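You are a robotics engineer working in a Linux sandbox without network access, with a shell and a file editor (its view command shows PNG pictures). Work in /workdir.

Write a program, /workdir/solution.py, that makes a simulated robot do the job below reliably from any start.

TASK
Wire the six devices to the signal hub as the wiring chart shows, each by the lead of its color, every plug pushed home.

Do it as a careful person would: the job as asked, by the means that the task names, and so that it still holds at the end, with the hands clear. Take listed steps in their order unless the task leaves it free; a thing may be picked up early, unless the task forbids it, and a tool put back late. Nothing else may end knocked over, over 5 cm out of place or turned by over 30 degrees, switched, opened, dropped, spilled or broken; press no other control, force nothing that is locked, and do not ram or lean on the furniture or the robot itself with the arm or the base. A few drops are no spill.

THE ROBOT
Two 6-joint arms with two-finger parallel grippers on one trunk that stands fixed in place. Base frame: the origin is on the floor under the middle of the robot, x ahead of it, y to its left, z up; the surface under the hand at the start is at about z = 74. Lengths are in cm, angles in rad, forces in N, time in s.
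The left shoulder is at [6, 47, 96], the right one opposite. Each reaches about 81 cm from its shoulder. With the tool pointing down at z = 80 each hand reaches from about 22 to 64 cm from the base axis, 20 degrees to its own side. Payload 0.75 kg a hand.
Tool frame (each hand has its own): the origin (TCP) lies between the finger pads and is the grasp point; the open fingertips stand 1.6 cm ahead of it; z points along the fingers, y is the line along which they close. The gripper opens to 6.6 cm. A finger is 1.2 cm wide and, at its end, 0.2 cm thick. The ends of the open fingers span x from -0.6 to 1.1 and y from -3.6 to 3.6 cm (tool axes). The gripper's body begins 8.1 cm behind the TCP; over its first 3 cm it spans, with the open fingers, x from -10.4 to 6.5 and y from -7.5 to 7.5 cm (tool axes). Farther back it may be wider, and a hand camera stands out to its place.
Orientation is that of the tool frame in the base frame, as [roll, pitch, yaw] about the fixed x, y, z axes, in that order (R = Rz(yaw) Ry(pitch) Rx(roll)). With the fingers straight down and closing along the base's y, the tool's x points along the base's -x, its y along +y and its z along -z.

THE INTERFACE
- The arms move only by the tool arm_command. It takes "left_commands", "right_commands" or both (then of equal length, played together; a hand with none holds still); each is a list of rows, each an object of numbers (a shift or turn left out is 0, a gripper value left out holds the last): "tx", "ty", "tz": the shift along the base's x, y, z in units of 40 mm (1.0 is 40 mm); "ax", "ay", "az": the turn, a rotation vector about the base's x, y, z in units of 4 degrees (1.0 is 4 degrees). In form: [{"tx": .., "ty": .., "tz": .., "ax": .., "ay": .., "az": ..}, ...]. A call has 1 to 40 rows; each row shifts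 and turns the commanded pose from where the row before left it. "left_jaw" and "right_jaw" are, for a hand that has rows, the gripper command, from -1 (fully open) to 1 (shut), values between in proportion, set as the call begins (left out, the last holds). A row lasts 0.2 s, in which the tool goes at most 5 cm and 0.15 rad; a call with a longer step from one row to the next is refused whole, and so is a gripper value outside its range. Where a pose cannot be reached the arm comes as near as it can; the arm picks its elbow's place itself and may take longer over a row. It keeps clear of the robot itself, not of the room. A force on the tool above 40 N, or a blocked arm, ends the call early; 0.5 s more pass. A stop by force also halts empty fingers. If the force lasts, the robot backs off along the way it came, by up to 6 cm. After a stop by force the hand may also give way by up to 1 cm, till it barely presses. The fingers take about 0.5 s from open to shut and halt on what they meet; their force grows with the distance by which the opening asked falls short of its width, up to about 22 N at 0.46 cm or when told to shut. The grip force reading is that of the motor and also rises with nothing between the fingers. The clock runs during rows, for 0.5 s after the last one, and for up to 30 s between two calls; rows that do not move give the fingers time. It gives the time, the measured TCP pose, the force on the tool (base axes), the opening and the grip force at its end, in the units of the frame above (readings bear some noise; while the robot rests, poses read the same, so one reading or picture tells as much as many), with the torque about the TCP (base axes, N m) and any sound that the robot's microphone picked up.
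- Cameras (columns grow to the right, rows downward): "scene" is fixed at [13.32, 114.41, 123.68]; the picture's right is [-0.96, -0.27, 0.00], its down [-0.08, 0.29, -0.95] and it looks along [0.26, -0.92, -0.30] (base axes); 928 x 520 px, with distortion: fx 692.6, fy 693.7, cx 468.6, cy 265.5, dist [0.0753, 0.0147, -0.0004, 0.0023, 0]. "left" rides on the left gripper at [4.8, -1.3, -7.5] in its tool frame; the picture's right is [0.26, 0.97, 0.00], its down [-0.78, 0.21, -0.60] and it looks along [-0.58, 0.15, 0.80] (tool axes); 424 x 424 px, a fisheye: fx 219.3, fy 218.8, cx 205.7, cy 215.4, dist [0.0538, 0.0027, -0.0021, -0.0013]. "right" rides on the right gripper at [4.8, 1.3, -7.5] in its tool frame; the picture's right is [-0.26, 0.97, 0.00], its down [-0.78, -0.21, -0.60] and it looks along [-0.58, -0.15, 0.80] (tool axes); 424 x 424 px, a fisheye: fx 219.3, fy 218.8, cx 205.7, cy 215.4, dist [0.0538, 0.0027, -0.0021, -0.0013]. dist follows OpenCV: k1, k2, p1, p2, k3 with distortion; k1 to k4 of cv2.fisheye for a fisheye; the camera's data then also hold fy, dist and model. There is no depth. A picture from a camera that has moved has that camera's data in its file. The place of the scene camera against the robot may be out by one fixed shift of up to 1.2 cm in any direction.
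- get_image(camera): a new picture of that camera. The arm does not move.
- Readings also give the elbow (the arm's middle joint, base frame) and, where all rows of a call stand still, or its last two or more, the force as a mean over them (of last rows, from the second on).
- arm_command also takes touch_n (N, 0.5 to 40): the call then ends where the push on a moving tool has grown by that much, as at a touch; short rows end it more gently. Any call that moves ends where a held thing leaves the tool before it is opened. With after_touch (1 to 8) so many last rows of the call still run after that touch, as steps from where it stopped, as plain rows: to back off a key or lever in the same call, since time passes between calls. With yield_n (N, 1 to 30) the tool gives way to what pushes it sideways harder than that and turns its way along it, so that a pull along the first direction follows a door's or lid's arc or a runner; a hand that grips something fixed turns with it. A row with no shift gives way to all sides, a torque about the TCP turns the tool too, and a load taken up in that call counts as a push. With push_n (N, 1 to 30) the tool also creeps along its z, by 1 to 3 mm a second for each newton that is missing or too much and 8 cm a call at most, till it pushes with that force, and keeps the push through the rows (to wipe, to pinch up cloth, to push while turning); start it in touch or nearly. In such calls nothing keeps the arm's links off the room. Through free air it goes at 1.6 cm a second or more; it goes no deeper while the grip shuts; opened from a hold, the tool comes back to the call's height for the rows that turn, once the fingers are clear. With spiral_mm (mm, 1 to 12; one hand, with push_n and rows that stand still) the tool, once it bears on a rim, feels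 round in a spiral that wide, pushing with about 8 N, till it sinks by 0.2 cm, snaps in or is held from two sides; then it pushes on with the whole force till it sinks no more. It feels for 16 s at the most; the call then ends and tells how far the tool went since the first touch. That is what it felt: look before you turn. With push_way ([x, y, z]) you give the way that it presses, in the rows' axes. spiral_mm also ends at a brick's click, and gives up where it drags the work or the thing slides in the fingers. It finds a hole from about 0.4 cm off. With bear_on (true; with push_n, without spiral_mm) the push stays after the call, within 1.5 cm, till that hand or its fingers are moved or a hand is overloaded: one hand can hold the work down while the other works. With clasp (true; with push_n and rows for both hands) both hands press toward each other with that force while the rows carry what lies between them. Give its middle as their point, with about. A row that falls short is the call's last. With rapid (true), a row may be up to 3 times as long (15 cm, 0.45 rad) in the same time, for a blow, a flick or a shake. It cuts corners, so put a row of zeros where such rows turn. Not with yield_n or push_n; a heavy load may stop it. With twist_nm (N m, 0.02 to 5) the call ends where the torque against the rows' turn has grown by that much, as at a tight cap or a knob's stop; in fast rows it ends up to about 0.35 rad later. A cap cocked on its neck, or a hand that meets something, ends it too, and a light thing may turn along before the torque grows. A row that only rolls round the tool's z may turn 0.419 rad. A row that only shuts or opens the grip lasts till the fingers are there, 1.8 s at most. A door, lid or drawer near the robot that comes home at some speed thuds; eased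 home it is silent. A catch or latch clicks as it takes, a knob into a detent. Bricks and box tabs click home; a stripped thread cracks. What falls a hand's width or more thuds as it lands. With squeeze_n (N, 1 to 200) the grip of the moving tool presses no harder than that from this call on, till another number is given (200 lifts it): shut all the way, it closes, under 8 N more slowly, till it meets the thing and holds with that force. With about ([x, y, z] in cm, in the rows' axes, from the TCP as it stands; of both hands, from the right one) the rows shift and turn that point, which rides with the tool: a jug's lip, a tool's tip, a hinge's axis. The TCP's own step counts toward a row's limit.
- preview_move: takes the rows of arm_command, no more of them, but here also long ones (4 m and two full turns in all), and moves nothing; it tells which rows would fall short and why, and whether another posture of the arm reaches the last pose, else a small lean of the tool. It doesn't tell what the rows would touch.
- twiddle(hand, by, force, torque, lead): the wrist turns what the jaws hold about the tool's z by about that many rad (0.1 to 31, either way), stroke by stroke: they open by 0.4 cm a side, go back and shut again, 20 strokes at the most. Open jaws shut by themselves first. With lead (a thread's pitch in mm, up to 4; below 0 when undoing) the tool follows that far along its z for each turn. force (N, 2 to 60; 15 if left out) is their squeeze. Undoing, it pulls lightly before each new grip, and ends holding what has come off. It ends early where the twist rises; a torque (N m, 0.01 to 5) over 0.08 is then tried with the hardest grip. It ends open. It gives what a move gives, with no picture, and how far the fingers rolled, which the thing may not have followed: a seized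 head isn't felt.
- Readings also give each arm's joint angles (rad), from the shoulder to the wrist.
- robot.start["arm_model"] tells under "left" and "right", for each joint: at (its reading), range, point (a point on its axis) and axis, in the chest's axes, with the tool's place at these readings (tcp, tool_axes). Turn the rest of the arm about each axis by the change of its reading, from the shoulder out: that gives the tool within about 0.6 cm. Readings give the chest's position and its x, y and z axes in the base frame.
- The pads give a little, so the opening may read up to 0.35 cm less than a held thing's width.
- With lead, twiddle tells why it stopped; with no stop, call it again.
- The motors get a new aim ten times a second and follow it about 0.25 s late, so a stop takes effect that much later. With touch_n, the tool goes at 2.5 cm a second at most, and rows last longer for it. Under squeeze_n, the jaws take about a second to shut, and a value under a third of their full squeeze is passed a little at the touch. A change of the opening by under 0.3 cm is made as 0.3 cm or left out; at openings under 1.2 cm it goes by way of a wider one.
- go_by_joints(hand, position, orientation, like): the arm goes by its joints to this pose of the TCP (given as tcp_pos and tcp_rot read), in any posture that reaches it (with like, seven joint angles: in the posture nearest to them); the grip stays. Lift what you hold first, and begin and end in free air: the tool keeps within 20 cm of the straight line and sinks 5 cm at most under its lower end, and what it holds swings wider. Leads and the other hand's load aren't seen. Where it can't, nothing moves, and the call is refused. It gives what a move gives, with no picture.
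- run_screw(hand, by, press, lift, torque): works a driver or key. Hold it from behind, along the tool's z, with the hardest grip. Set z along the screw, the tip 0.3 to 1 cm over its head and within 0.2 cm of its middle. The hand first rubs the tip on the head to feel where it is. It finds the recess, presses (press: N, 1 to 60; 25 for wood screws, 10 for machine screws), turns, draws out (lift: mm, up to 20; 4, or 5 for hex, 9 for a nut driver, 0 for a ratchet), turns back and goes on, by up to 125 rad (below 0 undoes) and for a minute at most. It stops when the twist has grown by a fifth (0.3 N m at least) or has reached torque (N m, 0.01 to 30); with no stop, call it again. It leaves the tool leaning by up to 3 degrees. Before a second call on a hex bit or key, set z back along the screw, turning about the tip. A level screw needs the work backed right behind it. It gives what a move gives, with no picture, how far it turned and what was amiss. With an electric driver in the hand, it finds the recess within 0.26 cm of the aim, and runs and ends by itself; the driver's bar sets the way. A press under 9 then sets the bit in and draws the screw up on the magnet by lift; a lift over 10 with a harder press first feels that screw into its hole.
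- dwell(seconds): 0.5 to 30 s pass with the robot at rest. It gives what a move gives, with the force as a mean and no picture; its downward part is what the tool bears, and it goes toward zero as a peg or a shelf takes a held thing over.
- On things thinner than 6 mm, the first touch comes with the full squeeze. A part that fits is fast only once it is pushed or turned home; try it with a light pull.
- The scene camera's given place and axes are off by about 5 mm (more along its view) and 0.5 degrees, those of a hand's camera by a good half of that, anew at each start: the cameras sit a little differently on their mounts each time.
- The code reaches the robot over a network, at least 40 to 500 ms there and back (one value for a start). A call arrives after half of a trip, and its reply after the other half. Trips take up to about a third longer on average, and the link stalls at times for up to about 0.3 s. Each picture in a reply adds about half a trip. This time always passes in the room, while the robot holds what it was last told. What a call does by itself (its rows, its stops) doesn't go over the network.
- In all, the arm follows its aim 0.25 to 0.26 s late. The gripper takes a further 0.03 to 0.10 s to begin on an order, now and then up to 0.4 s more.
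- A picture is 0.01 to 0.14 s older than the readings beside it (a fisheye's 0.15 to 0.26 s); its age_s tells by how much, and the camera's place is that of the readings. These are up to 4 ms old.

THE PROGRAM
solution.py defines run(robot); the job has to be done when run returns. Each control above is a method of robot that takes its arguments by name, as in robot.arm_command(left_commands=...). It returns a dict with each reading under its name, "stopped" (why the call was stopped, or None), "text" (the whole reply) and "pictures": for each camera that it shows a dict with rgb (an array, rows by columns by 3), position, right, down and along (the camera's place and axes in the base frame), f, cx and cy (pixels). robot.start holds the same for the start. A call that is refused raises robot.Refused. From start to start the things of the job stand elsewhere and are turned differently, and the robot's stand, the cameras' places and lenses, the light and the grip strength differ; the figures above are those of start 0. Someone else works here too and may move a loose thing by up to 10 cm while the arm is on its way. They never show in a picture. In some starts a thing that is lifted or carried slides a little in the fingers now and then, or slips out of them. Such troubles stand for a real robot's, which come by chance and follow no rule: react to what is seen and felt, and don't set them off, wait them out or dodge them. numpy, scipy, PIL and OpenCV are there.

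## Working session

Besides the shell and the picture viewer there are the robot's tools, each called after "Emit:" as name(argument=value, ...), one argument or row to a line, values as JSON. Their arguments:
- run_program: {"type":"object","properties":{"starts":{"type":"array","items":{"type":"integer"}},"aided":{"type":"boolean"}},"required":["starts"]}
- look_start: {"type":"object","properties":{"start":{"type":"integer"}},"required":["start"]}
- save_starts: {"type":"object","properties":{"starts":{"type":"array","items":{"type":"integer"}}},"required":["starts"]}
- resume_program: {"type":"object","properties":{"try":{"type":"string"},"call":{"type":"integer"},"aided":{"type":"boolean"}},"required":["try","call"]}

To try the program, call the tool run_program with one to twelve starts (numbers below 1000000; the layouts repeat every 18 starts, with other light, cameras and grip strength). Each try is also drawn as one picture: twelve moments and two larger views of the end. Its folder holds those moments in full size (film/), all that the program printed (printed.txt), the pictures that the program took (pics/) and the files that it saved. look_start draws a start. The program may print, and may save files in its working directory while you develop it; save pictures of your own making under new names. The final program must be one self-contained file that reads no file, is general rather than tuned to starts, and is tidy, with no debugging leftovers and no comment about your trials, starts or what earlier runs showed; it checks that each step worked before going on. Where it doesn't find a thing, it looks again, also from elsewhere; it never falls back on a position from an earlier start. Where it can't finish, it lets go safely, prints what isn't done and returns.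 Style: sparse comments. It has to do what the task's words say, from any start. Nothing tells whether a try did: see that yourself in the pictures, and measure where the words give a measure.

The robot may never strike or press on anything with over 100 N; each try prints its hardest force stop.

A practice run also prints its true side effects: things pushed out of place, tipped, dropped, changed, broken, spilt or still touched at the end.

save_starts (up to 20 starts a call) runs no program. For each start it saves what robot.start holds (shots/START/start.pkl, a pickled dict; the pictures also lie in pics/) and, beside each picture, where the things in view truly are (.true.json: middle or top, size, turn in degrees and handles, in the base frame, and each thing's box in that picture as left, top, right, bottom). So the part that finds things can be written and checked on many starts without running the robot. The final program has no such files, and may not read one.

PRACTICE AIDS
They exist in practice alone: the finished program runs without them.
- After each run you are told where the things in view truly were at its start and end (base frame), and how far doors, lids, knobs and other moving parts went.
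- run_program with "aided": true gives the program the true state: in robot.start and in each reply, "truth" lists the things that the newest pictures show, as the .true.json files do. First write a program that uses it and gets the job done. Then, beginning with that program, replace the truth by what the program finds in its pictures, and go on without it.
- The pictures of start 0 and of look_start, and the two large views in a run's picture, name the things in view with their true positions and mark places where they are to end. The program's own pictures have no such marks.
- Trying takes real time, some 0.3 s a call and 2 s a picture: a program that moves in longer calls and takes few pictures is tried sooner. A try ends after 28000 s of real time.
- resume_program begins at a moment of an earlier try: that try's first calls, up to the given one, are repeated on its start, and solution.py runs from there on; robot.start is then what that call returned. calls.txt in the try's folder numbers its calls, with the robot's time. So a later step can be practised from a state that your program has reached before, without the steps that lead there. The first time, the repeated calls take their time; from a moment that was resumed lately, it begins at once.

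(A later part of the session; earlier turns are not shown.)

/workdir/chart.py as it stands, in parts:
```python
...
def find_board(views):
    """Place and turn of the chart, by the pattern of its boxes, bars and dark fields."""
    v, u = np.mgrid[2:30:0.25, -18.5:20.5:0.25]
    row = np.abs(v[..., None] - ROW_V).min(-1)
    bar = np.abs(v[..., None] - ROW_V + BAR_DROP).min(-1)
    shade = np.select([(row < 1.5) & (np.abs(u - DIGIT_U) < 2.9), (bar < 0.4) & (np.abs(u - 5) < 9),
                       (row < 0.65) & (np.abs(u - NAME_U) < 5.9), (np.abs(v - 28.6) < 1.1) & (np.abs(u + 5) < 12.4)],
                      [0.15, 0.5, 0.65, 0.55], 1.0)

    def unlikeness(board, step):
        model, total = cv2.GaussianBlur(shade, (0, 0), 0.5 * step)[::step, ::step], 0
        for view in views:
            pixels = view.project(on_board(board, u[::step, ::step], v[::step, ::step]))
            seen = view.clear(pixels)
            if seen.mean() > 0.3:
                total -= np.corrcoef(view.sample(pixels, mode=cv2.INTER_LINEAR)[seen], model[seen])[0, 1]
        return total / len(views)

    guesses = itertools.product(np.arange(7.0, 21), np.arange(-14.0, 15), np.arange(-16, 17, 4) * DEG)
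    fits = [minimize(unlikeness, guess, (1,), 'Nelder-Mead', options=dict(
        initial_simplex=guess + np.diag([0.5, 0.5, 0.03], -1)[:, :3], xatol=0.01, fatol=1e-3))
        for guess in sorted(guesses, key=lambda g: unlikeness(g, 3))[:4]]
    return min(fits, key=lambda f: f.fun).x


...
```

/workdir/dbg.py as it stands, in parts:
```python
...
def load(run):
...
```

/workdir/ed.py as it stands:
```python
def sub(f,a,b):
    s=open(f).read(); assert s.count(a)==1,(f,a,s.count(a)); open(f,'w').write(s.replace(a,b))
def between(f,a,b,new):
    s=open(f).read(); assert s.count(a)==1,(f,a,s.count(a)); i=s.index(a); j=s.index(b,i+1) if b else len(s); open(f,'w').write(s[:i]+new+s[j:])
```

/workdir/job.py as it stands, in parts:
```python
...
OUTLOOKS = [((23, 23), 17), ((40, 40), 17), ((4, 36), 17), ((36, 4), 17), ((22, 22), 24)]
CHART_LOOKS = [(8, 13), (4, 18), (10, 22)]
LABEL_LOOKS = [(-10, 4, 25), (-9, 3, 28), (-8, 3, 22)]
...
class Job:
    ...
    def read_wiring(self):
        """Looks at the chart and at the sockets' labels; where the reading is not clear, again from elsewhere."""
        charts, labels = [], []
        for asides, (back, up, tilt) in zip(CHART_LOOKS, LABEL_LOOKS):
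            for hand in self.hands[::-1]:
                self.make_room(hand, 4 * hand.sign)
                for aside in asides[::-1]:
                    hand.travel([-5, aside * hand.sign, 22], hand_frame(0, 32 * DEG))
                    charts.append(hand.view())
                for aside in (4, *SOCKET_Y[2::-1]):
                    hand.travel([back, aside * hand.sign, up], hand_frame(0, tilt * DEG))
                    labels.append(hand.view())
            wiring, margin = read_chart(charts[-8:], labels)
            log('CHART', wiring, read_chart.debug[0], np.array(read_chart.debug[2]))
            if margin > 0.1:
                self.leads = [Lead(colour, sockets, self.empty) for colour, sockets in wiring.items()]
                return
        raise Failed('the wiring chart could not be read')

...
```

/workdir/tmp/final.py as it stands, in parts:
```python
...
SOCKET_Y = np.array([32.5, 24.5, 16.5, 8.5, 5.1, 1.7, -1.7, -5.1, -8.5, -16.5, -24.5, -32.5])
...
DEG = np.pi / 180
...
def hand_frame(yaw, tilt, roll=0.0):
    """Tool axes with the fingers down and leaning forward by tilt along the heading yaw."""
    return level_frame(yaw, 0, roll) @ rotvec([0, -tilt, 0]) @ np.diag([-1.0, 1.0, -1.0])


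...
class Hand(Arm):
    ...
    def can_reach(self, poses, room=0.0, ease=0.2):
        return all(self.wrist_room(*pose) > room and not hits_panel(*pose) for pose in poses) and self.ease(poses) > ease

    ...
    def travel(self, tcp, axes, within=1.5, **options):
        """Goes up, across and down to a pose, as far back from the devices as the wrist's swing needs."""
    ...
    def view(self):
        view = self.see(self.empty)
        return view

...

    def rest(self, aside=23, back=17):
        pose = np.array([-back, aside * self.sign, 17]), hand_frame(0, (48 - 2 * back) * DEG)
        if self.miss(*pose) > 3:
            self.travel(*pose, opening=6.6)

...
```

Emit:
run_program(
  starts=[0,2,4,5,7,9,13,14,15,17,3,6],
)

```text
start 0: the program ran to its end; ended at 109 s after 58 calls; force stops 0; side effects: none; picture: runs/024_start0/film.png
truly, at the start (base frame, cm): yellow lead middle [27.2, -10.6, 74.4]; yellow plug middle [38.4, -4.9, 74.7], turned -86.0 degrees; yellow plug middle [39.9, -13.1, 74.7], turned -81.0 degrees; black lead middle [31.7, -27.6, 74.3]; black plug middle [41.6, -19.6, 74.7], turned -70.0 degrees; black plug middle [44.4, -27.1, 74.7], turned -70.0 degrees; red lead middle [33.2, 19.4, 74.3]; red plug middle [45.7, 17.6, 74.7], turned -117.0 degrees; red plug middle [42.1, 10.4, 74.7], turned -117.0 degrees; white lead middle [33.8, -3.9, 74.3]; white plug middle [46.4, -1.5, 74.7], turned -97.0 degrees; white plug middle [45.0, -9.4, 74.7], turned -92.0 degrees; blue lead middle [35.6, 33.9, 74.3]; blue plug middle [48.3, 34.1, 74.7], turned -108.0 degrees; blue plug middle [45.8, 26.4, 74.7], turned -108.0 degrees; green lead middle [34.6, -37.2, 74.3]
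truly, at the end (base frame, cm): yellow lead middle [27.2, -10.6, 74.4]; yellow plug middle [38.4, -4.9, 74.7], turned -86.0 degrees; yellow plug middle [39.9, -13.1, 74.7], turned -81.0 degrees; black lead middle [31.7, -27.6, 74.3]; black plug middle [41.6, -19.6, 74.7], turned -70.0 degrees; black plug middle [44.4, -27.1, 74.7], turned -70.0 degrees; red lead middle [33.2, 19.4, 74.3]; red plug middle [45.7, 17.6, 74.7], turned -117.0 degrees; red plug middle [42.1, 10.4, 74.7], turned -117.0 degrees; white lead middle [33.8, -3.9, 74.3]; white plug middle [46.4, -1.5, 74.7], turned -97.0 degrees; white plug middle [45.0, -9.4, 74.7], turned -92.0 degrees; blue lead middle [35.6, 33.9, 74.3]; blue plug middle [48.3, 34.1, 74.7], turned -108.0 degrees; blue plug middle [45.8, 26.4, 74.7], turned -108.0 degrees; green lead middle [34.6, -37.2, 74.3]

start 2: the program ran to its end; ended at 51 s after 32 calls; force stops 0; side effects: none; picture: runs/024_start2/film.png
truly, at the start (base frame, cm): yellow lead middle [30.8, -8.9, 74.3]; yellow plug middle [42.9, -4.9, 74.7], turned -90.0 degrees; yellow plug middle [42.9, -12.9, 74.7], turned -90.0 degrees; black lead middle [25.9, -21.9, 74.3]; black plug middle [38.4, -19.8, 74.7], turned -100.0 degrees; black plug middle [37.2, -27.6, 74.7], turned -103.0 degrees; red lead middle [32.9, 10.0, 74.3]; red plug middle [47.0, 10.2, 74.7], turned -109.0 degrees; red plug middle [41.2, 1.7, 74.7], turned -103.0 degrees; white lead middle [31.5, 2.4, 74.4]; white plug middle [43.5, 6.3, 74.7], turned -90.0 degrees; white plug middle [43.6, -1.7, 74.7], turned -90.0 degrees; blue lead middle [28.6, 33.3, 74.3]; blue plug middle [41.3, 33.2, 74.7], turned -109.0 degrees; blue plug middle [38.8, 25.6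, 74.7], turned -109.0 degrees; green lead middle [30.9, -24.8, 74.4]
truly, at the end (base frame, cm): yellow lead middle [30.8, -8.9, 74.3]; yellow plug middle [42.9, -4.9, 74.7], turned -90.0 degrees; yellow plug middle [42.9, -12.9, 74.7], turned -90.0 degrees; black lead middle [25.9, -21.9, 74.3]; black plug middle [38.4, -19.8, 74.7], turned -100.0 degrees; black plug middle [37.2, -27.6, 74.7], turned -103.0 degrees; red lead middle [32.9, 10.0, 74.3]; red plug middle [47.0, 10.2, 74.7], turned -109.0 degrees; red plug middle [41.2, 1.7, 74.7], turned -103.0 degrees; white lead middle [31.5, 2.4, 74.4]; white plug middle [43.5, 6.3, 74.7], turned -90.0 degrees; white plug middle [43.6, -1.7, 74.7], turned -90.0 degrees; blue lead middle [28.6, 33.3, 74.3]; blue plug middle [41.3, 33.2, 74.7], turned -109.0 degrees; blue plug middle [38.8, 25.6, 74.7], turned -109.0 degrees; green lead middle [30.9, -24.8, 74.4]

start 4: the program ran to its end; ended at 57 s after 44 calls; force stops 0; side effects: none; picture: runs/024_start4/film.png
truly, at the start (base frame, cm): yellow lead middle [32.5, -5.2, 74.4]; yellow plug middle [45.0, -7.3, 74.7], turned -118.0 degrees; yellow plug middle [41.3, -14.4, 74.7], turned -116.0 degrees; black lead middle [35.3, -13.8, 74.3]; black plug middle [47.8, -14.7, 74.7], turned -115.0 degrees; black plug middle [45.0, -22.3, 74.7], turned -112.0 degrees; red lead middle [34.1, 17.4, 74.3]; red plug middle [46.8, 18.5, 74.7], turned -103.0 degrees; red plug middle [44.9, 10.8, 74.7], turned -103.0 degrees; white lead middle [33.4, 10.7, 74.4]; white plug middle [44.1, 15.8, 74.7], turned -92.0 degrees; white plug middle [46.6, 6.8, 74.7], turned -88.0 degrees; blue lead middle [26.2, 31.3, 74.3]; blue plug middle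 [38.8, 32.5, 74.7], turned -103.0 degrees; blue plug middle [37.0, 24.7, 74.7], turned -103.0 degrees; green lead middle [26.5, -29.9, 74.3]
truly, at the end (base frame, cm): yellow lead middle [32.5, -5.2, 74.4]; yellow plug middle [45.0, -7.3, 74.7], turned -118.0 degrees; yellow plug middle [41.3, -14.4, 74.7], turned -116.0 degrees; black lead middle [35.3, -13.8, 74.3]; black plug middle [47.8, -14.7, 74.7], turned -115.0 degrees; black plug middle [45.0, -22.3, 74.7], turned -112.0 degrees; red lead middle [34.1, 17.4, 74.3]; red plug middle [46.8, 18.5, 74.7], turned -103.0 degrees; red plug middle [44.9, 10.8, 74.7], turned -103.0 degrees; white lead middle [33.4, 10.7, 74.4]; white plug middle [44.1, 15.8, 74.7], turned -92.0 degrees; white plug middle [46.6, 6.8, 74.7], turned -88.0 degrees; blue lead middle [26.2, 31.3, 74.3]; blue plug middle [38.8, 32.5, 74.7], turned -103.0 degrees; blue plug middle [37.0, 24.7, 74.7], turned -103.0 degrees; green lead middle [26.5, -29.9, 74.3]

start 5: the program ran to its end; ended at 53 s after 32 calls; force stops 0; side effects: none; picture: runs/024_start5/film.png
truly, at the start (base frame, cm): yellow lead middle [33.8, -10.5, 74.3]; yellow plug middle [45.5, -5.7, 74.7], turned -86.0 degrees; yellow plug middle [46.1, -13.7, 74.7], turned -86.0 degrees; black lead middle [34.5, -15.2, 74.4]; black plug middle [45.9, -9.7, 74.7], turned -83.0 degrees; black plug middle [46.9, -17.6, 74.7], turned -83.0 degrees; red lead middle [31.2, 9.4, 74.4]; red plug middle [40.4, 18.7, 74.7], turned -61.0 degrees; red plug middle [43.8, 10.2, 74.7], turned -66.0 degrees; white lead middle [35.5, 2.8, 74.4]; white plug middle [47.7, 6.6, 74.7], turned -93.0 degrees; white plug middle [47.4, -1.4, 74.7], turned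 -87.0 degrees; blue lead middle [35.2, 37.4, 74.3]; blue plug middle [47.7, 35.1, 74.7], turned -119.0 degrees; blue plug middle [43.9, 28.1, 74.7], turned -119.0 degrees; green lead middle [33.9, -42.5, 74.3]
truly, at the end (base frame, cm): yellow lead middle [33.8, -10.5, 74.3]; yellow plug middle [45.5, -5.7, 74.7], turned -86.0 degrees; yellow plug middle [46.1, -13.7, 74.7], turned -86.0 degrees; black lead middle [34.5, -15.2, 74.4]; black plug middle [45.9, -9.7, 74.7], turned -83.0 degrees; black plug middle [46.9, -17.6, 74.7], turned -83.0 degrees; red lead middle [31.2, 9.4, 74.4]; red plug middle [40.4, 18.7, 74.7], turned -61.0 degrees; red plug middle [43.8, 10.2, 74.7], turned -66.0 degrees; white lead middle [35.5, 2.8, 74.4]; white plug middle [47.7, 6.6, 74.7], turned -93.0 degrees; white plug middle [47.4, -1.4, 74.7], turned -87.0 degrees; blue lead middle [35.2, 37.4, 74.3]; blue plug middle [47.7, 35.1, 74.7], turned -119.0 degrees; blue plug middle [43.9, 28.1, 74.7], turned -119.0 degrees; green lead middle [33.9, -42.5, 74.3]

start 7: the program ran to its end; ended at 115 s after 57 calls; force stops 0; side effects: none; picture: runs/024_start7/film.png
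truly, at the start (base frame, cm): yellow lead middle [36.1, -9.4, 74.3]; yellow plug middle [48.4, -6.4, 74.7], turned -95.0 degrees; yellow plug middle [47.8, -14.3, 74.7], turned -95.0 degrees; black lead middle [28.4, -22.7, 74.3]; black plug middle [40.8, -19.7, 74.7], turned -95.0 degrees; black plug middle [40.1, -27.7, 74.7], turned -95.0 degrees; red lead middle [32.9, 14.8, 74.3]; red plug middle [44.5, 19.9, 74.7], turned -85.0 degrees; red plug middle [45.2, 12.0, 74.7], turned -85.0 degrees; white lead middle [27.0, -2.7, 74.4]; white plug middle [39.9, -0.7, 74.7], turned -100.0 degrees; white plug middle [37.9, -8.9, 74.8], turned -98.0 degrees; blue lead middle [26.1, 30.2, 74.3]; blue plug middle [38.5, 32.8, 74.7], turned -97.0 degrees; blue plug middle [37.5, 24.8, 74.7], turned -97.0 degrees; green lead middle [40.4, -47.3, 74.3]
truly, at the end (base frame, cm): yellow lead middle [36.1, -9.4, 74.3]; yellow plug middle [48.4, -6.4, 74.7], turned -95.0 degrees; yellow plug middle [47.8, -14.3, 74.7], turned -95.0 degrees; black lead middle [28.4, -22.7, 74.3]; black plug middle [40.8, -19.7, 74.7], turned -95.0 degrees; black plug middle [40.1, -27.7, 74.7], turned -95.0 degrees; red lead middle [32.9, 14.8, 74.3]; red plug middle [44.5, 19.9, 74.7], turned -85.0 degrees; red plug middle [45.2, 12.0, 74.7], turned -85.0 degrees; white lead middle [27.0, -2.7, 74.4]; white plug middle [39.9, -0.7, 74.7], turned -100.0 degrees; white plug middle [37.9, -8.9, 74.8], turned -98.0 degrees; blue lead middle [26.1, 30.2, 74.3]; blue plug middle [38.5, 32.8, 74.7], turned -97.0 degrees; blue plug middle [37.5, 24.8, 74.7], turned -97.0 degrees; green lead middle [40.4, -47.3, 74.3]

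start 9: the program ran to its end; ended at 56 s after 32 calls; force stops 0; side effects: none; picture: runs/024_start9/film.png
truly, at the start (base frame, cm): yellow lead middle [35.2, -1.7, 74.4]; yellow plug middle [47.3, 2.2, 74.7], turned -91.0 degrees; yellow plug middle [47.2, -5.8, 74.7], turned -91.0 degrees; black lead middle [36.2, -18.2, 74.3]; black plug middle [48.7, -15.7, 74.7], turned -97.0 degrees; black plug middle [47.7, -23.7, 74.7], turned -97.0 degrees; red lead middle [26.1, 11.4, 74.3]; red plug middle [36.1, 19.2, 74.7], turned -70.0 degrees; red plug middle [38.8, 11.7, 74.7], turned -70.0 degrees; white lead middle [36.6, 1.6, 74.3]; white plug middle [48.7, 5.6, 74.7], turned -91.0 degrees; white plug middle [48.5, -2.4, 74.7], turned -95.0 degrees; blue lead middle [37.0, 34.8, 74.3]; blue plug middle [49.6, 33.4, 74.7], turned -115.0 degrees; blue plug middle [46.3, 26.2, 74.7], turned -115.0 degrees; green lead middle [35.8, -32.3, 74.3]
truly, at the end (base frame, cm): yellow lead middle [35.2, -1.7, 74.4]; yellow plug middle [47.3, 2.2, 74.7], turned -91.0 degrees; yellow plug middle [47.2, -5.8, 74.7], turned -91.0 degrees; black lead middle [36.2, -18.2, 74.3]; black plug middle [48.7, -15.7, 74.7], turned -97.0 degrees; black plug middle [47.7, -23.7, 74.7], turned -97.0 degrees; red lead middle [26.1, 11.4, 74.3]; red plug middle [36.1, 19.2, 74.7], turned -70.0 degrees; red plug middle [38.8, 11.7, 74.7], turned -70.0 degrees; white lead middle [36.6, 1.6, 74.3]; white plug middle [48.7, 5.6, 74.7], turned -91.0 degrees; white plug middle [48.5, -2.4, 74.7], turned -95.0 degrees; blue lead middle [37.0, 34.8, 74.3]; blue plug middle [49.6, 33.4, 74.7], turned -115.0 degrees; blue plug middle [46.3, 26.2, 74.7], turned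 -115.0 degrees; green lead middle [35.8, -32.3, 74.3]

start 13: the program ran to its end; ended at 47 s after 32 calls; force stops 0; side effects: none; picture: runs/024_start13/film.png
truly, at the start (base frame, cm): yellow lead middle [28.6, -11.0, 74.5]; yellow plug middle [40.1, -5.4, 74.7], turned -82.0 degrees; yellow plug middle [40.9, -13.4, 74.8], turned -81.0 degrees; black lead middle [34.6, -16.9, 74.4]; black plug middle [47.2, -18.7, 74.7], turned -115.0 degrees; black plug middle [43.7, -25.8, 74.7], turned -117.0 degrees; red lead middle [35.5, 17.0, 74.3]; red plug middle [48.9, 17.8, 74.7], turned -120.0 degrees; red plug middle [44.9, 10.9, 74.7], turned -120.0 degrees; white lead middle [35.9, -7.9, 74.4]; white plug middle [46.5, -1.0, 74.7], turned -77.0 degrees; white plug middle [48.7, -8.7, 74.7], turned -78.0 degrees; blue lead middle [27.8, 24.4, 74.3]; blue plug middle [39.2, 30.1, 74.7], turned -82.0 degrees; blue plug middle [40.3, 22.2, 74.7], turned -82.0 degrees; green lead middle [30.2, -29.0, 74.3]
truly, at the end (base frame, cm): yellow lead middle [28.6, -11.0, 74.5]; yellow plug middle [40.1, -5.4, 74.7], turned -82.0 degrees; yellow plug middle [40.9, -13.4, 74.8], turned -81.0 degrees; black lead middle [34.6, -16.9, 74.4]; black plug middle [47.2, -18.7, 74.7], turned -115.0 degrees; black plug middle [43.7, -25.8, 74.7], turned -117.0 degrees; red lead middle [35.5, 17.0, 74.3]; red plug middle [48.9, 17.8, 74.7], turned -120.0 degrees; red plug middle [44.9, 10.9, 74.7], turned -120.0 degrees; white lead middle [35.9, -7.9, 74.4]; white plug middle [46.5, -1.0, 74.7], turned -77.0 degrees; white plug middle [48.7, -8.7, 74.7], turned -78.0 degrees; blue lead middle [27.8, 24.4, 74.3]; blue plug middle [39.2, 30.1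, 74.7], turned -82.0 degrees; blue plug middle [40.3, 22.2, 74.7], turned -82.0 degrees; green lead middle [30.2, -29.0, 74.3]

start 14: the program ran to its end; ended at 48 s after 32 calls; force stops 0; side effects: none; picture: runs/024_start14/film.png
truly, at the start (base frame, cm): yellow lead middle [33.1, -6.1, 74.4]; yellow plug middle [45.6, -5.7, 74.7], turned -107.0 degrees; yellow plug middle [43.8, -13.2, 74.7], turned -106.0 degrees; black lead middle [27.2, -25.0, 74.3]; black plug middle [37.7, -17.9, 74.7], turned -74.0 degrees; black plug middle [39.9, -25.6, 74.7], turned -74.0 degrees; red lead middle [29.4, 16.6, 74.5]; red plug middle [41.8, 19.7, 74.8], turned -94.0 degrees; red plug middle [41.1, 11.8, 74.7], turned -95.0 degrees; white lead middle [33.1, 2.5, 74.4]; white plug middle [46.5, 6.3, 74.7], turned -86.0 degrees; white plug middle [43.6, -1.1, 74.8], turned -83.0 degrees; blue lead middle [31.8, 23.9, 74.3]; blue plug middle [39.2, 34.3, 74.7], turned -54.0 degrees; blue plug middle [43.9, 27.8, 74.7], turned -54.0 degrees; green lead middle [31.0, -37.5, 74.3]
truly, at the end (base frame, cm): yellow lead middle [33.1, -6.1, 74.4]; yellow plug middle [45.6, -5.7, 74.7], turned -107.0 degrees; yellow plug middle [43.8, -13.2, 74.7], turned -106.0 degrees; black lead middle [27.2, -25.0, 74.3]; black plug middle [37.7, -17.9, 74.7], turned -74.0 degrees; black plug middle [39.9, -25.6, 74.7], turned -74.0 degrees; red lead middle [29.4, 16.6, 74.5]; red plug middle [41.8, 19.7, 74.8], turned -94.0 degrees; red plug middle [41.1, 11.8, 74.7], turned -95.0 degrees; white lead middle [33.1, 2.5, 74.4]; white plug middle [46.5, 6.3, 74.7], turned -86.0 degrees; white plug middle [43.6, -1.1, 74.8], turned -83.0 degrees; blue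 lead middle [31.8, 23.9, 74.3]; blue plug middle [39.2, 34.3, 74.7], turned -54.0 degrees; blue plug middle [43.9, 27.8, 74.7], turned -54.0 degrees; green lead middle [31.0, -37.5, 74.3]

start 15: the program ran to its end; ended at 47 s after 33 calls; force stops 0; side effects: none; picture: runs/024_start15/film.png
truly, at the start (base frame, cm): yellow lead middle [33.9, -0.6, 74.3]; yellow plug middle [46.1, 2.9, 74.7], turned -92.0 degrees; yellow plug middle [45.8, -5.1, 74.7], turned -92.0 degrees; black lead middle [36.2, -30.6, 74.3]; black plug middle [44.0, -20.5, 74.7], turned -56.0 degrees; black plug middle [48.4, -27.1, 74.7], turned -57.0 degrees; red lead middle [36.2, 17.6, 74.3]; red plug middle [48.8, 19.1, 74.7], turned -102.0 degrees; red plug middle [47.2, 11.2, 74.7], turned -102.0 degrees; white lead middle [25.7, 1.0, 74.4]; white plug middle [37.8, 5.2, 74.7], turned -89.0 degrees; white plug middle [37.7, -2.8, 74.7], turned -89.0 degrees; blue lead middle [33.5, 38.8, 74.3]; blue plug middle [45.8, 36.0, 74.7], turned -121.0 degrees; blue plug middle [41.7, 29.1, 74.7], turned -121.0 degrees; green lead middle [28.0, -37.0, 74.4]
truly, at the end (base frame, cm): yellow lead middle [33.9, -0.6, 74.3]; yellow plug middle [46.1, 2.9, 74.7], turned -92.0 degrees; yellow plug middle [45.8, -5.1, 74.7], turned -92.0 degrees; black lead middle [36.2, -30.6, 74.3]; black plug middle [44.0, -20.5, 74.7], turned -56.0 degrees; black plug middle [48.4, -27.1, 74.7], turned -57.0 degrees; red lead middle [36.2, 17.6, 74.3]; red plug middle [48.8, 19.1, 74.7], turned -102.0 degrees; red plug middle [47.2, 11.2, 74.7], turned -102.0 degrees; white lead middle [25.7, 1.0, 74.4]; white plug middle [37.8, 5.2, 74.7], turned -89.0 degrees; white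 plug middle [37.7, -2.8, 74.7], turned -89.0 degrees; blue lead middle [33.5, 38.8, 74.3]; blue plug middle [45.8, 36.0, 74.7], turned -121.0 degrees; blue plug middle [41.7, 29.1, 74.7], turned -121.0 degrees; green lead middle [28.0, -37.0, 74.4]

start 17: the program ran to its end; ended at 46 s after 33 calls; force stops 0; side effects: none; picture: runs/024_start17/film.png
truly, at the start (base frame, cm): yellow lead middle [32.2, -17.3, 74.5]; yellow plug middle [40.1, -7.5, 74.7], turned -61.0 degrees; yellow plug middle [44.7, -14.4, 74.7], turned -58.0 degrees; black lead middle [29.9, -19.3, 74.4]; black plug middle [42.9, -19.6, 74.8], turned -108.0 degrees; black plug middle [39.7, -27.1, 74.8], turned -108.0 degrees; red lead middle [33.4, 5.2, 74.3]; red plug middle [45.3, 9.6, 74.7], turned -89.0 degrees; red plug middle [45.5, 1.6, 74.7], turned -89.0 degrees; white lead middle [27.6, 2.7, 74.4]; white plug middle [39.7, 6.5, 74.7], turned -92.0 degrees; white plug middle [39.7, -1.5, 74.7], turned -91.0 degrees; blue lead middle [30.4, 24.2, 74.3]; blue plug middle [37.9, 34.4, 74.7], turned -55.0 degrees; blue plug middle [42.5, 27.9, 74.7], turned -55.0 degrees; green lead middle [36.4, -34.3, 74.3]
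truly, at the end (base frame, cm): yellow lead middle [32.2, -17.3, 74.5]; yellow plug middle [40.1, -7.5, 74.7], turned -61.0 degrees; yellow plug middle [44.7, -14.4, 74.7], turned -58.0 degrees; black lead middle [29.9, -19.3, 74.4]; black plug middle [42.9, -19.6, 74.8], turned -108.0 degrees; black plug middle [39.7, -27.1, 74.8], turned -108.0 degrees; red lead middle [33.4, 5.2, 74.3]; red plug middle [45.3, 9.6, 74.7], turned -89.0 degrees; red plug middle [45.5, 1.6, 74.7], turned -89.0 degrees; white lead middle [27.6, 2.7, 74.4]; white plug middle [39.7, 6.5, 74.7], turned -92.0 degrees; white plug middle [39.7, -1.5, 74.7], turned -91.0 degrees; blue lead middle [30.4, 24.2, 74.3]; blue plug middle [37.9, 34.4, 74.7], turned -55.0 degrees; blue plug middle [42.5, 27.9, 74.7], turned -55.0 degrees; green lead middle [36.4, -34.3, 74.3]

start 3: the program ran to its end; ended at 57 s after 44 calls; force stops 0; side effects: none; picture: runs/024_start3/film.png
truly, at the start (base frame, cm): yellow lead middle [34.5, -16.7, 74.4]; yellow plug middle [47.0, -14.3, 74.7], turned -95.0 degrees; yellow plug middle [45.9, -22.3, 74.7], turned -98.0 degrees; black lead middle [31.7, -14.0, 74.3]; black plug middle [43.8, -10.4, 74.7], turned -92.0 degrees; black plug middle [43.7, -18.4, 74.7], turned -93.0 degrees; red lead middle [32.6, 19.0, 74.5]; red plug middle [45.4, 19.8, 74.8], turned -103.0 degrees; red plug middle [43.2, 12.1, 74.7], turned -107.0 degrees; white lead middle [33.2, -2.1, 74.3]; white plug middle [44.9, 2.8, 74.7], turned -86.0 degrees; white plug middle [45.5, -5.2, 74.7], turned -86.0 degrees; blue lead middle [35.1, 25.4, 74.3]; blue plug middle [44.8, 33.3, 74.7], turned -71.0 degrees; blue plug middle [48.0, 25.9, 74.7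], turned -71.0 degrees; green lead middle [39.3, -45.5, 74.3]
truly, at the end (base frame, cm): yellow lead middle [34.5, -16.7, 74.4]; yellow plug middle [47.0, -14.3, 74.7], turned -95.0 degrees; yellow plug middle [45.9, -22.3, 74.7], turned -98.0 degrees; black lead middle [31.7, -14.0, 74.3]; black plug middle [43.8, -10.4, 74.7], turned -92.0 degrees; black plug middle [43.7, -18.4, 74.7], turned -93.0 degrees; red lead middle [32.6, 19.0, 74.5]; red plug middle [45.4, 19.8, 74.8], turned -103.0 degrees; red plug middle [43.2, 12.1, 74.7], turned -107.0 degrees; white lead middle [33.2, -2.1, 74.3]; white plug middle [44.9, 2.8, 74.7], turned -86.0 degrees; white plug middle [45.5, -5.2, 74.7], turned -86.0 degrees; blue lead middle [35.1, 25.4, 74.3]; blue plug middle [44.8, 33.3, 74.7], turned -71.0 degrees; blue plug middle [48.0, 25.9, 74.7], turned -71.0 degrees; green lead middle [39.3, -45.5, 74.3]

start 6: the program ran to its end; ended at 44 s after 32 calls; force stops 0; side effects: none; picture: runs/024_start6/film.png
truly, at the start (base frame, cm): yellow lead middle [31.6, -2.1, 74.3]; yellow plug middle [43.6, 1.9, 74.7], turned -90.0 degrees; yellow plug middle [43.6, -6.1, 74.7], turned -90.0 degrees; black lead middle [34.1, -14.4, 74.3]; black plug middle [46.6, -11.8, 74.7], turned -97.0 degrees; black plug middle [45.6, -19.8, 74.7], turned -97.0 degrees; red lead middle [29.4, 21.6, 74.3]; red plug middle [41.6, 18.1, 74.7], turned -125.0 degrees; red plug middle [37.0, 11.5, 74.7], turned -125.0 degrees; white lead middle [30.8, 2.8, 74.4]; white plug middle [43.2, 5.6, 74.7], turned -97.0 degrees; white plug middle [42.3, -2.4, 74.7], turned -97.0 degrees; blue lead middle [36.6, 19.8, 74.4]; blue plug middle [47.1, 26.3,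 74.7], turned -80.0 degrees; blue plug middle [48.4, 18.4, 74.7], turned -80.0 degrees; green lead middle [32.9, -31.6, 74.3]
truly, at the end (base frame, cm): yellow lead middle [31.6, -2.1, 74.3]; yellow plug middle [43.6, 1.9, 74.7], turned -90.0 degrees; yellow plug middle [43.6, -6.1, 74.7], turned -90.0 degrees; black lead middle [34.1, -14.4, 74.3]; black plug middle [46.6, -11.8, 74.7], turned -97.0 degrees; black plug middle [45.6, -19.8, 74.7], turned -97.0 degrees; red lead middle [29.4, 21.6, 74.3]; red plug middle [41.6, 18.1, 74.7], turned -125.0 degrees; red plug middle [37.0, 11.5, 74.7], turned -125.0 degrees; white lead middle [30.8, 2.8, 74.4]; white plug middle [43.2, 5.6, 74.7], turned -97.0 degrees; white plug middle [42.3, -2.4, 74.7], turned -97.0 degrees; blue lead middle [36.6, 19.8, 74.4]; blue plug middle [47.1, 26.3, 74.7], turned -80.0 degrees; blue plug middle [48.4, 18.4, 74.7], turned -80.0 degrees; green lead middle [32.9, -31.6, 74.3]
```

```bash
cd /workdir && cp tmp/final.py old/final_v1.py; ./rep.sh 024 | paste - - ; grep -h CHART runs/024*/log.txt | sed 's/.*}//'; grep -A8 Traceback runs/024*/log.txt | head -20
```

```text
--- runs/024_start0	chart 0.36 -0.3 0.29; chart 0.35 0.54 0.27
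--- runs/024_start13	chart 0.57 0.58 0.25
--- runs/024_start14	chart 0.38 0.6 0.26
--- runs/024_start15	chart 0.37 0.59 0.23
--- runs/024_start17	chart 0.45 0.57 0.26
--- runs/024_start2	chart 0.54 0.58 0.31
--- runs/024_start3	chart -0.3 -0.3 0.26; Traceback (most recent call last):; core.Failed: out of reach
--- runs/024_start4	chart 0.29 -0.3 0.24; Traceback (most recent call last):; core.Failed: out of reach
--- runs/024_start5	chart 0.41 0.54 0.31
--- runs/024_start6	chart 0.46 0.56 0.26
--- runs/024_start7	chart WRONG -0.3 0.55 0.26; chart 0.45 0.54 0.28
--- runs/024_start9	chart 0.56 0.58 0.25
 [14.35 13.3  -0.03] [ 0.36 -0.3   0.29]
 [14.31 13.3  -0.03] [0.35 0.54 0.27]
 [11.25  0.84  0.05] [0.57 0.58 0.25]
 [12.43  6.52  0.13] [0.38 0.6  0.26]
 [11.33 -3.21 -0.02] [0.37 0.59 0.23]
 [14.79 -4.02 -0.05] [0.45 0.57 0.26]
 [14.01 -1.69  0.05] [0.54 0.58 0.31]
 [10.35 10.43  0.06] [-0.3  -0.3   0.26]
 [12.86 -6.01  0.06] [ 0.29 -0.3   0.24]
 [11.08 -1.62 -0.05] [0.41 0.54 0.31]
 [13.88  6.4  -0.06] [0.46 0.56 0.26]
 [11.78 10.16 -0.13] [-0.3   0.55  0.26]
 [11.78 10.16 -0.13] [0.45 0.54 0.28]
 [10.22 -0.03 -0.  ] [0.56 0.58 0.25]
runs/024_start3/log.txt:Traceback (most recent call last):
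runs/024_start3/log.txt-  File "solution.py", line 5, in run
runs/024_start3/log.txt-    try: e5.work(robot,log)
runs/024_start3/log.txt-         ~~~~~~~^^^^^^^^^^^
runs/024_start3/log.txt-  File "/workdir/e5.py", line 4, in work
runs/024_start3/log.txt-    J=Job(robot); J.begin(); J.read_wiring(); J.withdraw()
runs/024_start3/log.txt-                             ~~~~~~~~~~~~~^^
runs/024_start3/log.txt-  File "/workdir/job.py", line 72, in read_wiring
runs/024_start3/log.txt-    hand.travel([-5, aside * hand.sign, 22], hand_frame(0, 32 * DEG))
--
runs/024_start4/log.txt:Traceback (most recent call last):
runs/024_start4/log.txt-  File "solution.py", line 5, in run
runs/024_start4/log.txt-    try: e5.work(robot,log)
runs/024_start4/log.txt-         ~~~~~~~^^^^^^^^^^^
runs/024_start4/log.txt-  File "/workdir/e5.py", line 4, in work
runs/024_start4/log.txt-    J=Job(robot); J.begin(); J.read_wiring(); J.withdraw()
runs/024_start4/log.txt-                             ~~~~~~~~~~~~~^^
runs/024_start4/log.txt-  File "/workdir/job.py", line 72, in read_wiring
runs/024_start4/log.txt-    hand.travel([-5, aside * hand.sign, 22], hand_frame(0, 32 * DEG))
```

```bash
cd /workdir && python3 - <<'E'
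from ed import *
sub('chart.py',"np.arange(7.0, 21), np.arange(-14.0, 15), np.arange(-16, 17, 4) * DEG","np.arange(6.0, 21), np.arange(-20.0, 24, 2), np.arange(-16, 17, 4) * DEG")
sub('chart.py',"key=lambda g: unlikeness(g, 3))[:4]]","key=lambda g: unlikeness(g, 3))[:5]]")
sub('job.py',"CHART_LOOKS = [(8, 13), (4, 18), (10, 22)]","CHART_LOOKS = [(20, 14, 8), (26, 17, 11, 4), (30, 22, 13, 6)]")
sub('job.py',"""                for aside in asides[::-1]:
                    hand.travel([-5, aside * hand.sign, 22], hand_frame(0, 32 * DEG))
                    charts.append(hand.view())
                for aside in (4, *SOCKET_Y[2::-1]):
                    hand.travel([back, aside * hand.sign, up], hand_frame(0, tilt * DEG))
                    labels.append(hand.view())
""","""                charts += hand.sweep(-5, asides, 22, 32 * DEG)
                labels += hand.sweep(back, (4, *SOCKET_Y[2::-1]), up, tilt * DEG)
""")
sub('job.py','charts[-8:]','charts[-12:]')
sub('skills.py',"    def rest(self,",'''    def sweep(self, x, asides, z, tilt):
        """Views from those places of a row on this hand's side that it can reach."""
        views = []
        for aside in asides:
            pose = np.array([x, aside * self.sign, z]), hand_frame(0, tilt)
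            if self.can_reach([pose], 0.3, 0.1):
                self.travel(*pose)
                views.append(self.view())
        return views

    def rest(self,''')
E
python3 - <<'E'
import dbg,time,glob
from chart import *
for r in sorted(glob.glob('runs/024*')):
    V=dbg.load(r[5:]); C=[v for v in V[2:14] if v.tcp[2]>20]; t=time.time(); print(r,len(C),find_board(C),round(time.time()-t,1))
E
cp stub.py solution.py; python3 build.py tmp/final.py
```

```text
runs/024_start0 4 [14.35 13.3  -0.03] 5.6
runs/024_start13 4 [11.25  0.84  0.05] 5.6
runs/024_start14 4 [12.41  6.53  0.13] 5.5
runs/024_start15 4 [11.33 -3.21 -0.02] 5.6
runs/024_start17 4 [14.79 -4.02 -0.05] 5.5
runs/024_start2 4 [14.01 -1.69  0.05] 5.8
runs/024_start3 4 [10.35 10.42  0.06] 5.9
runs/024_start4 4 [12.86 -6.01  0.06] 5.9
runs/024_start5 4 [11.08 -1.62 -0.05] 6.0
runs/024_start6 4 [13.88  6.4  -0.06] 5.8
runs/024_start7 4 [11.78 10.16 -0.13] 5.7
runs/024_start9 4 [10.22 -0.03 -0.  ] 5.9
1561 lines; long: [1038, 1418, 1486] 
```

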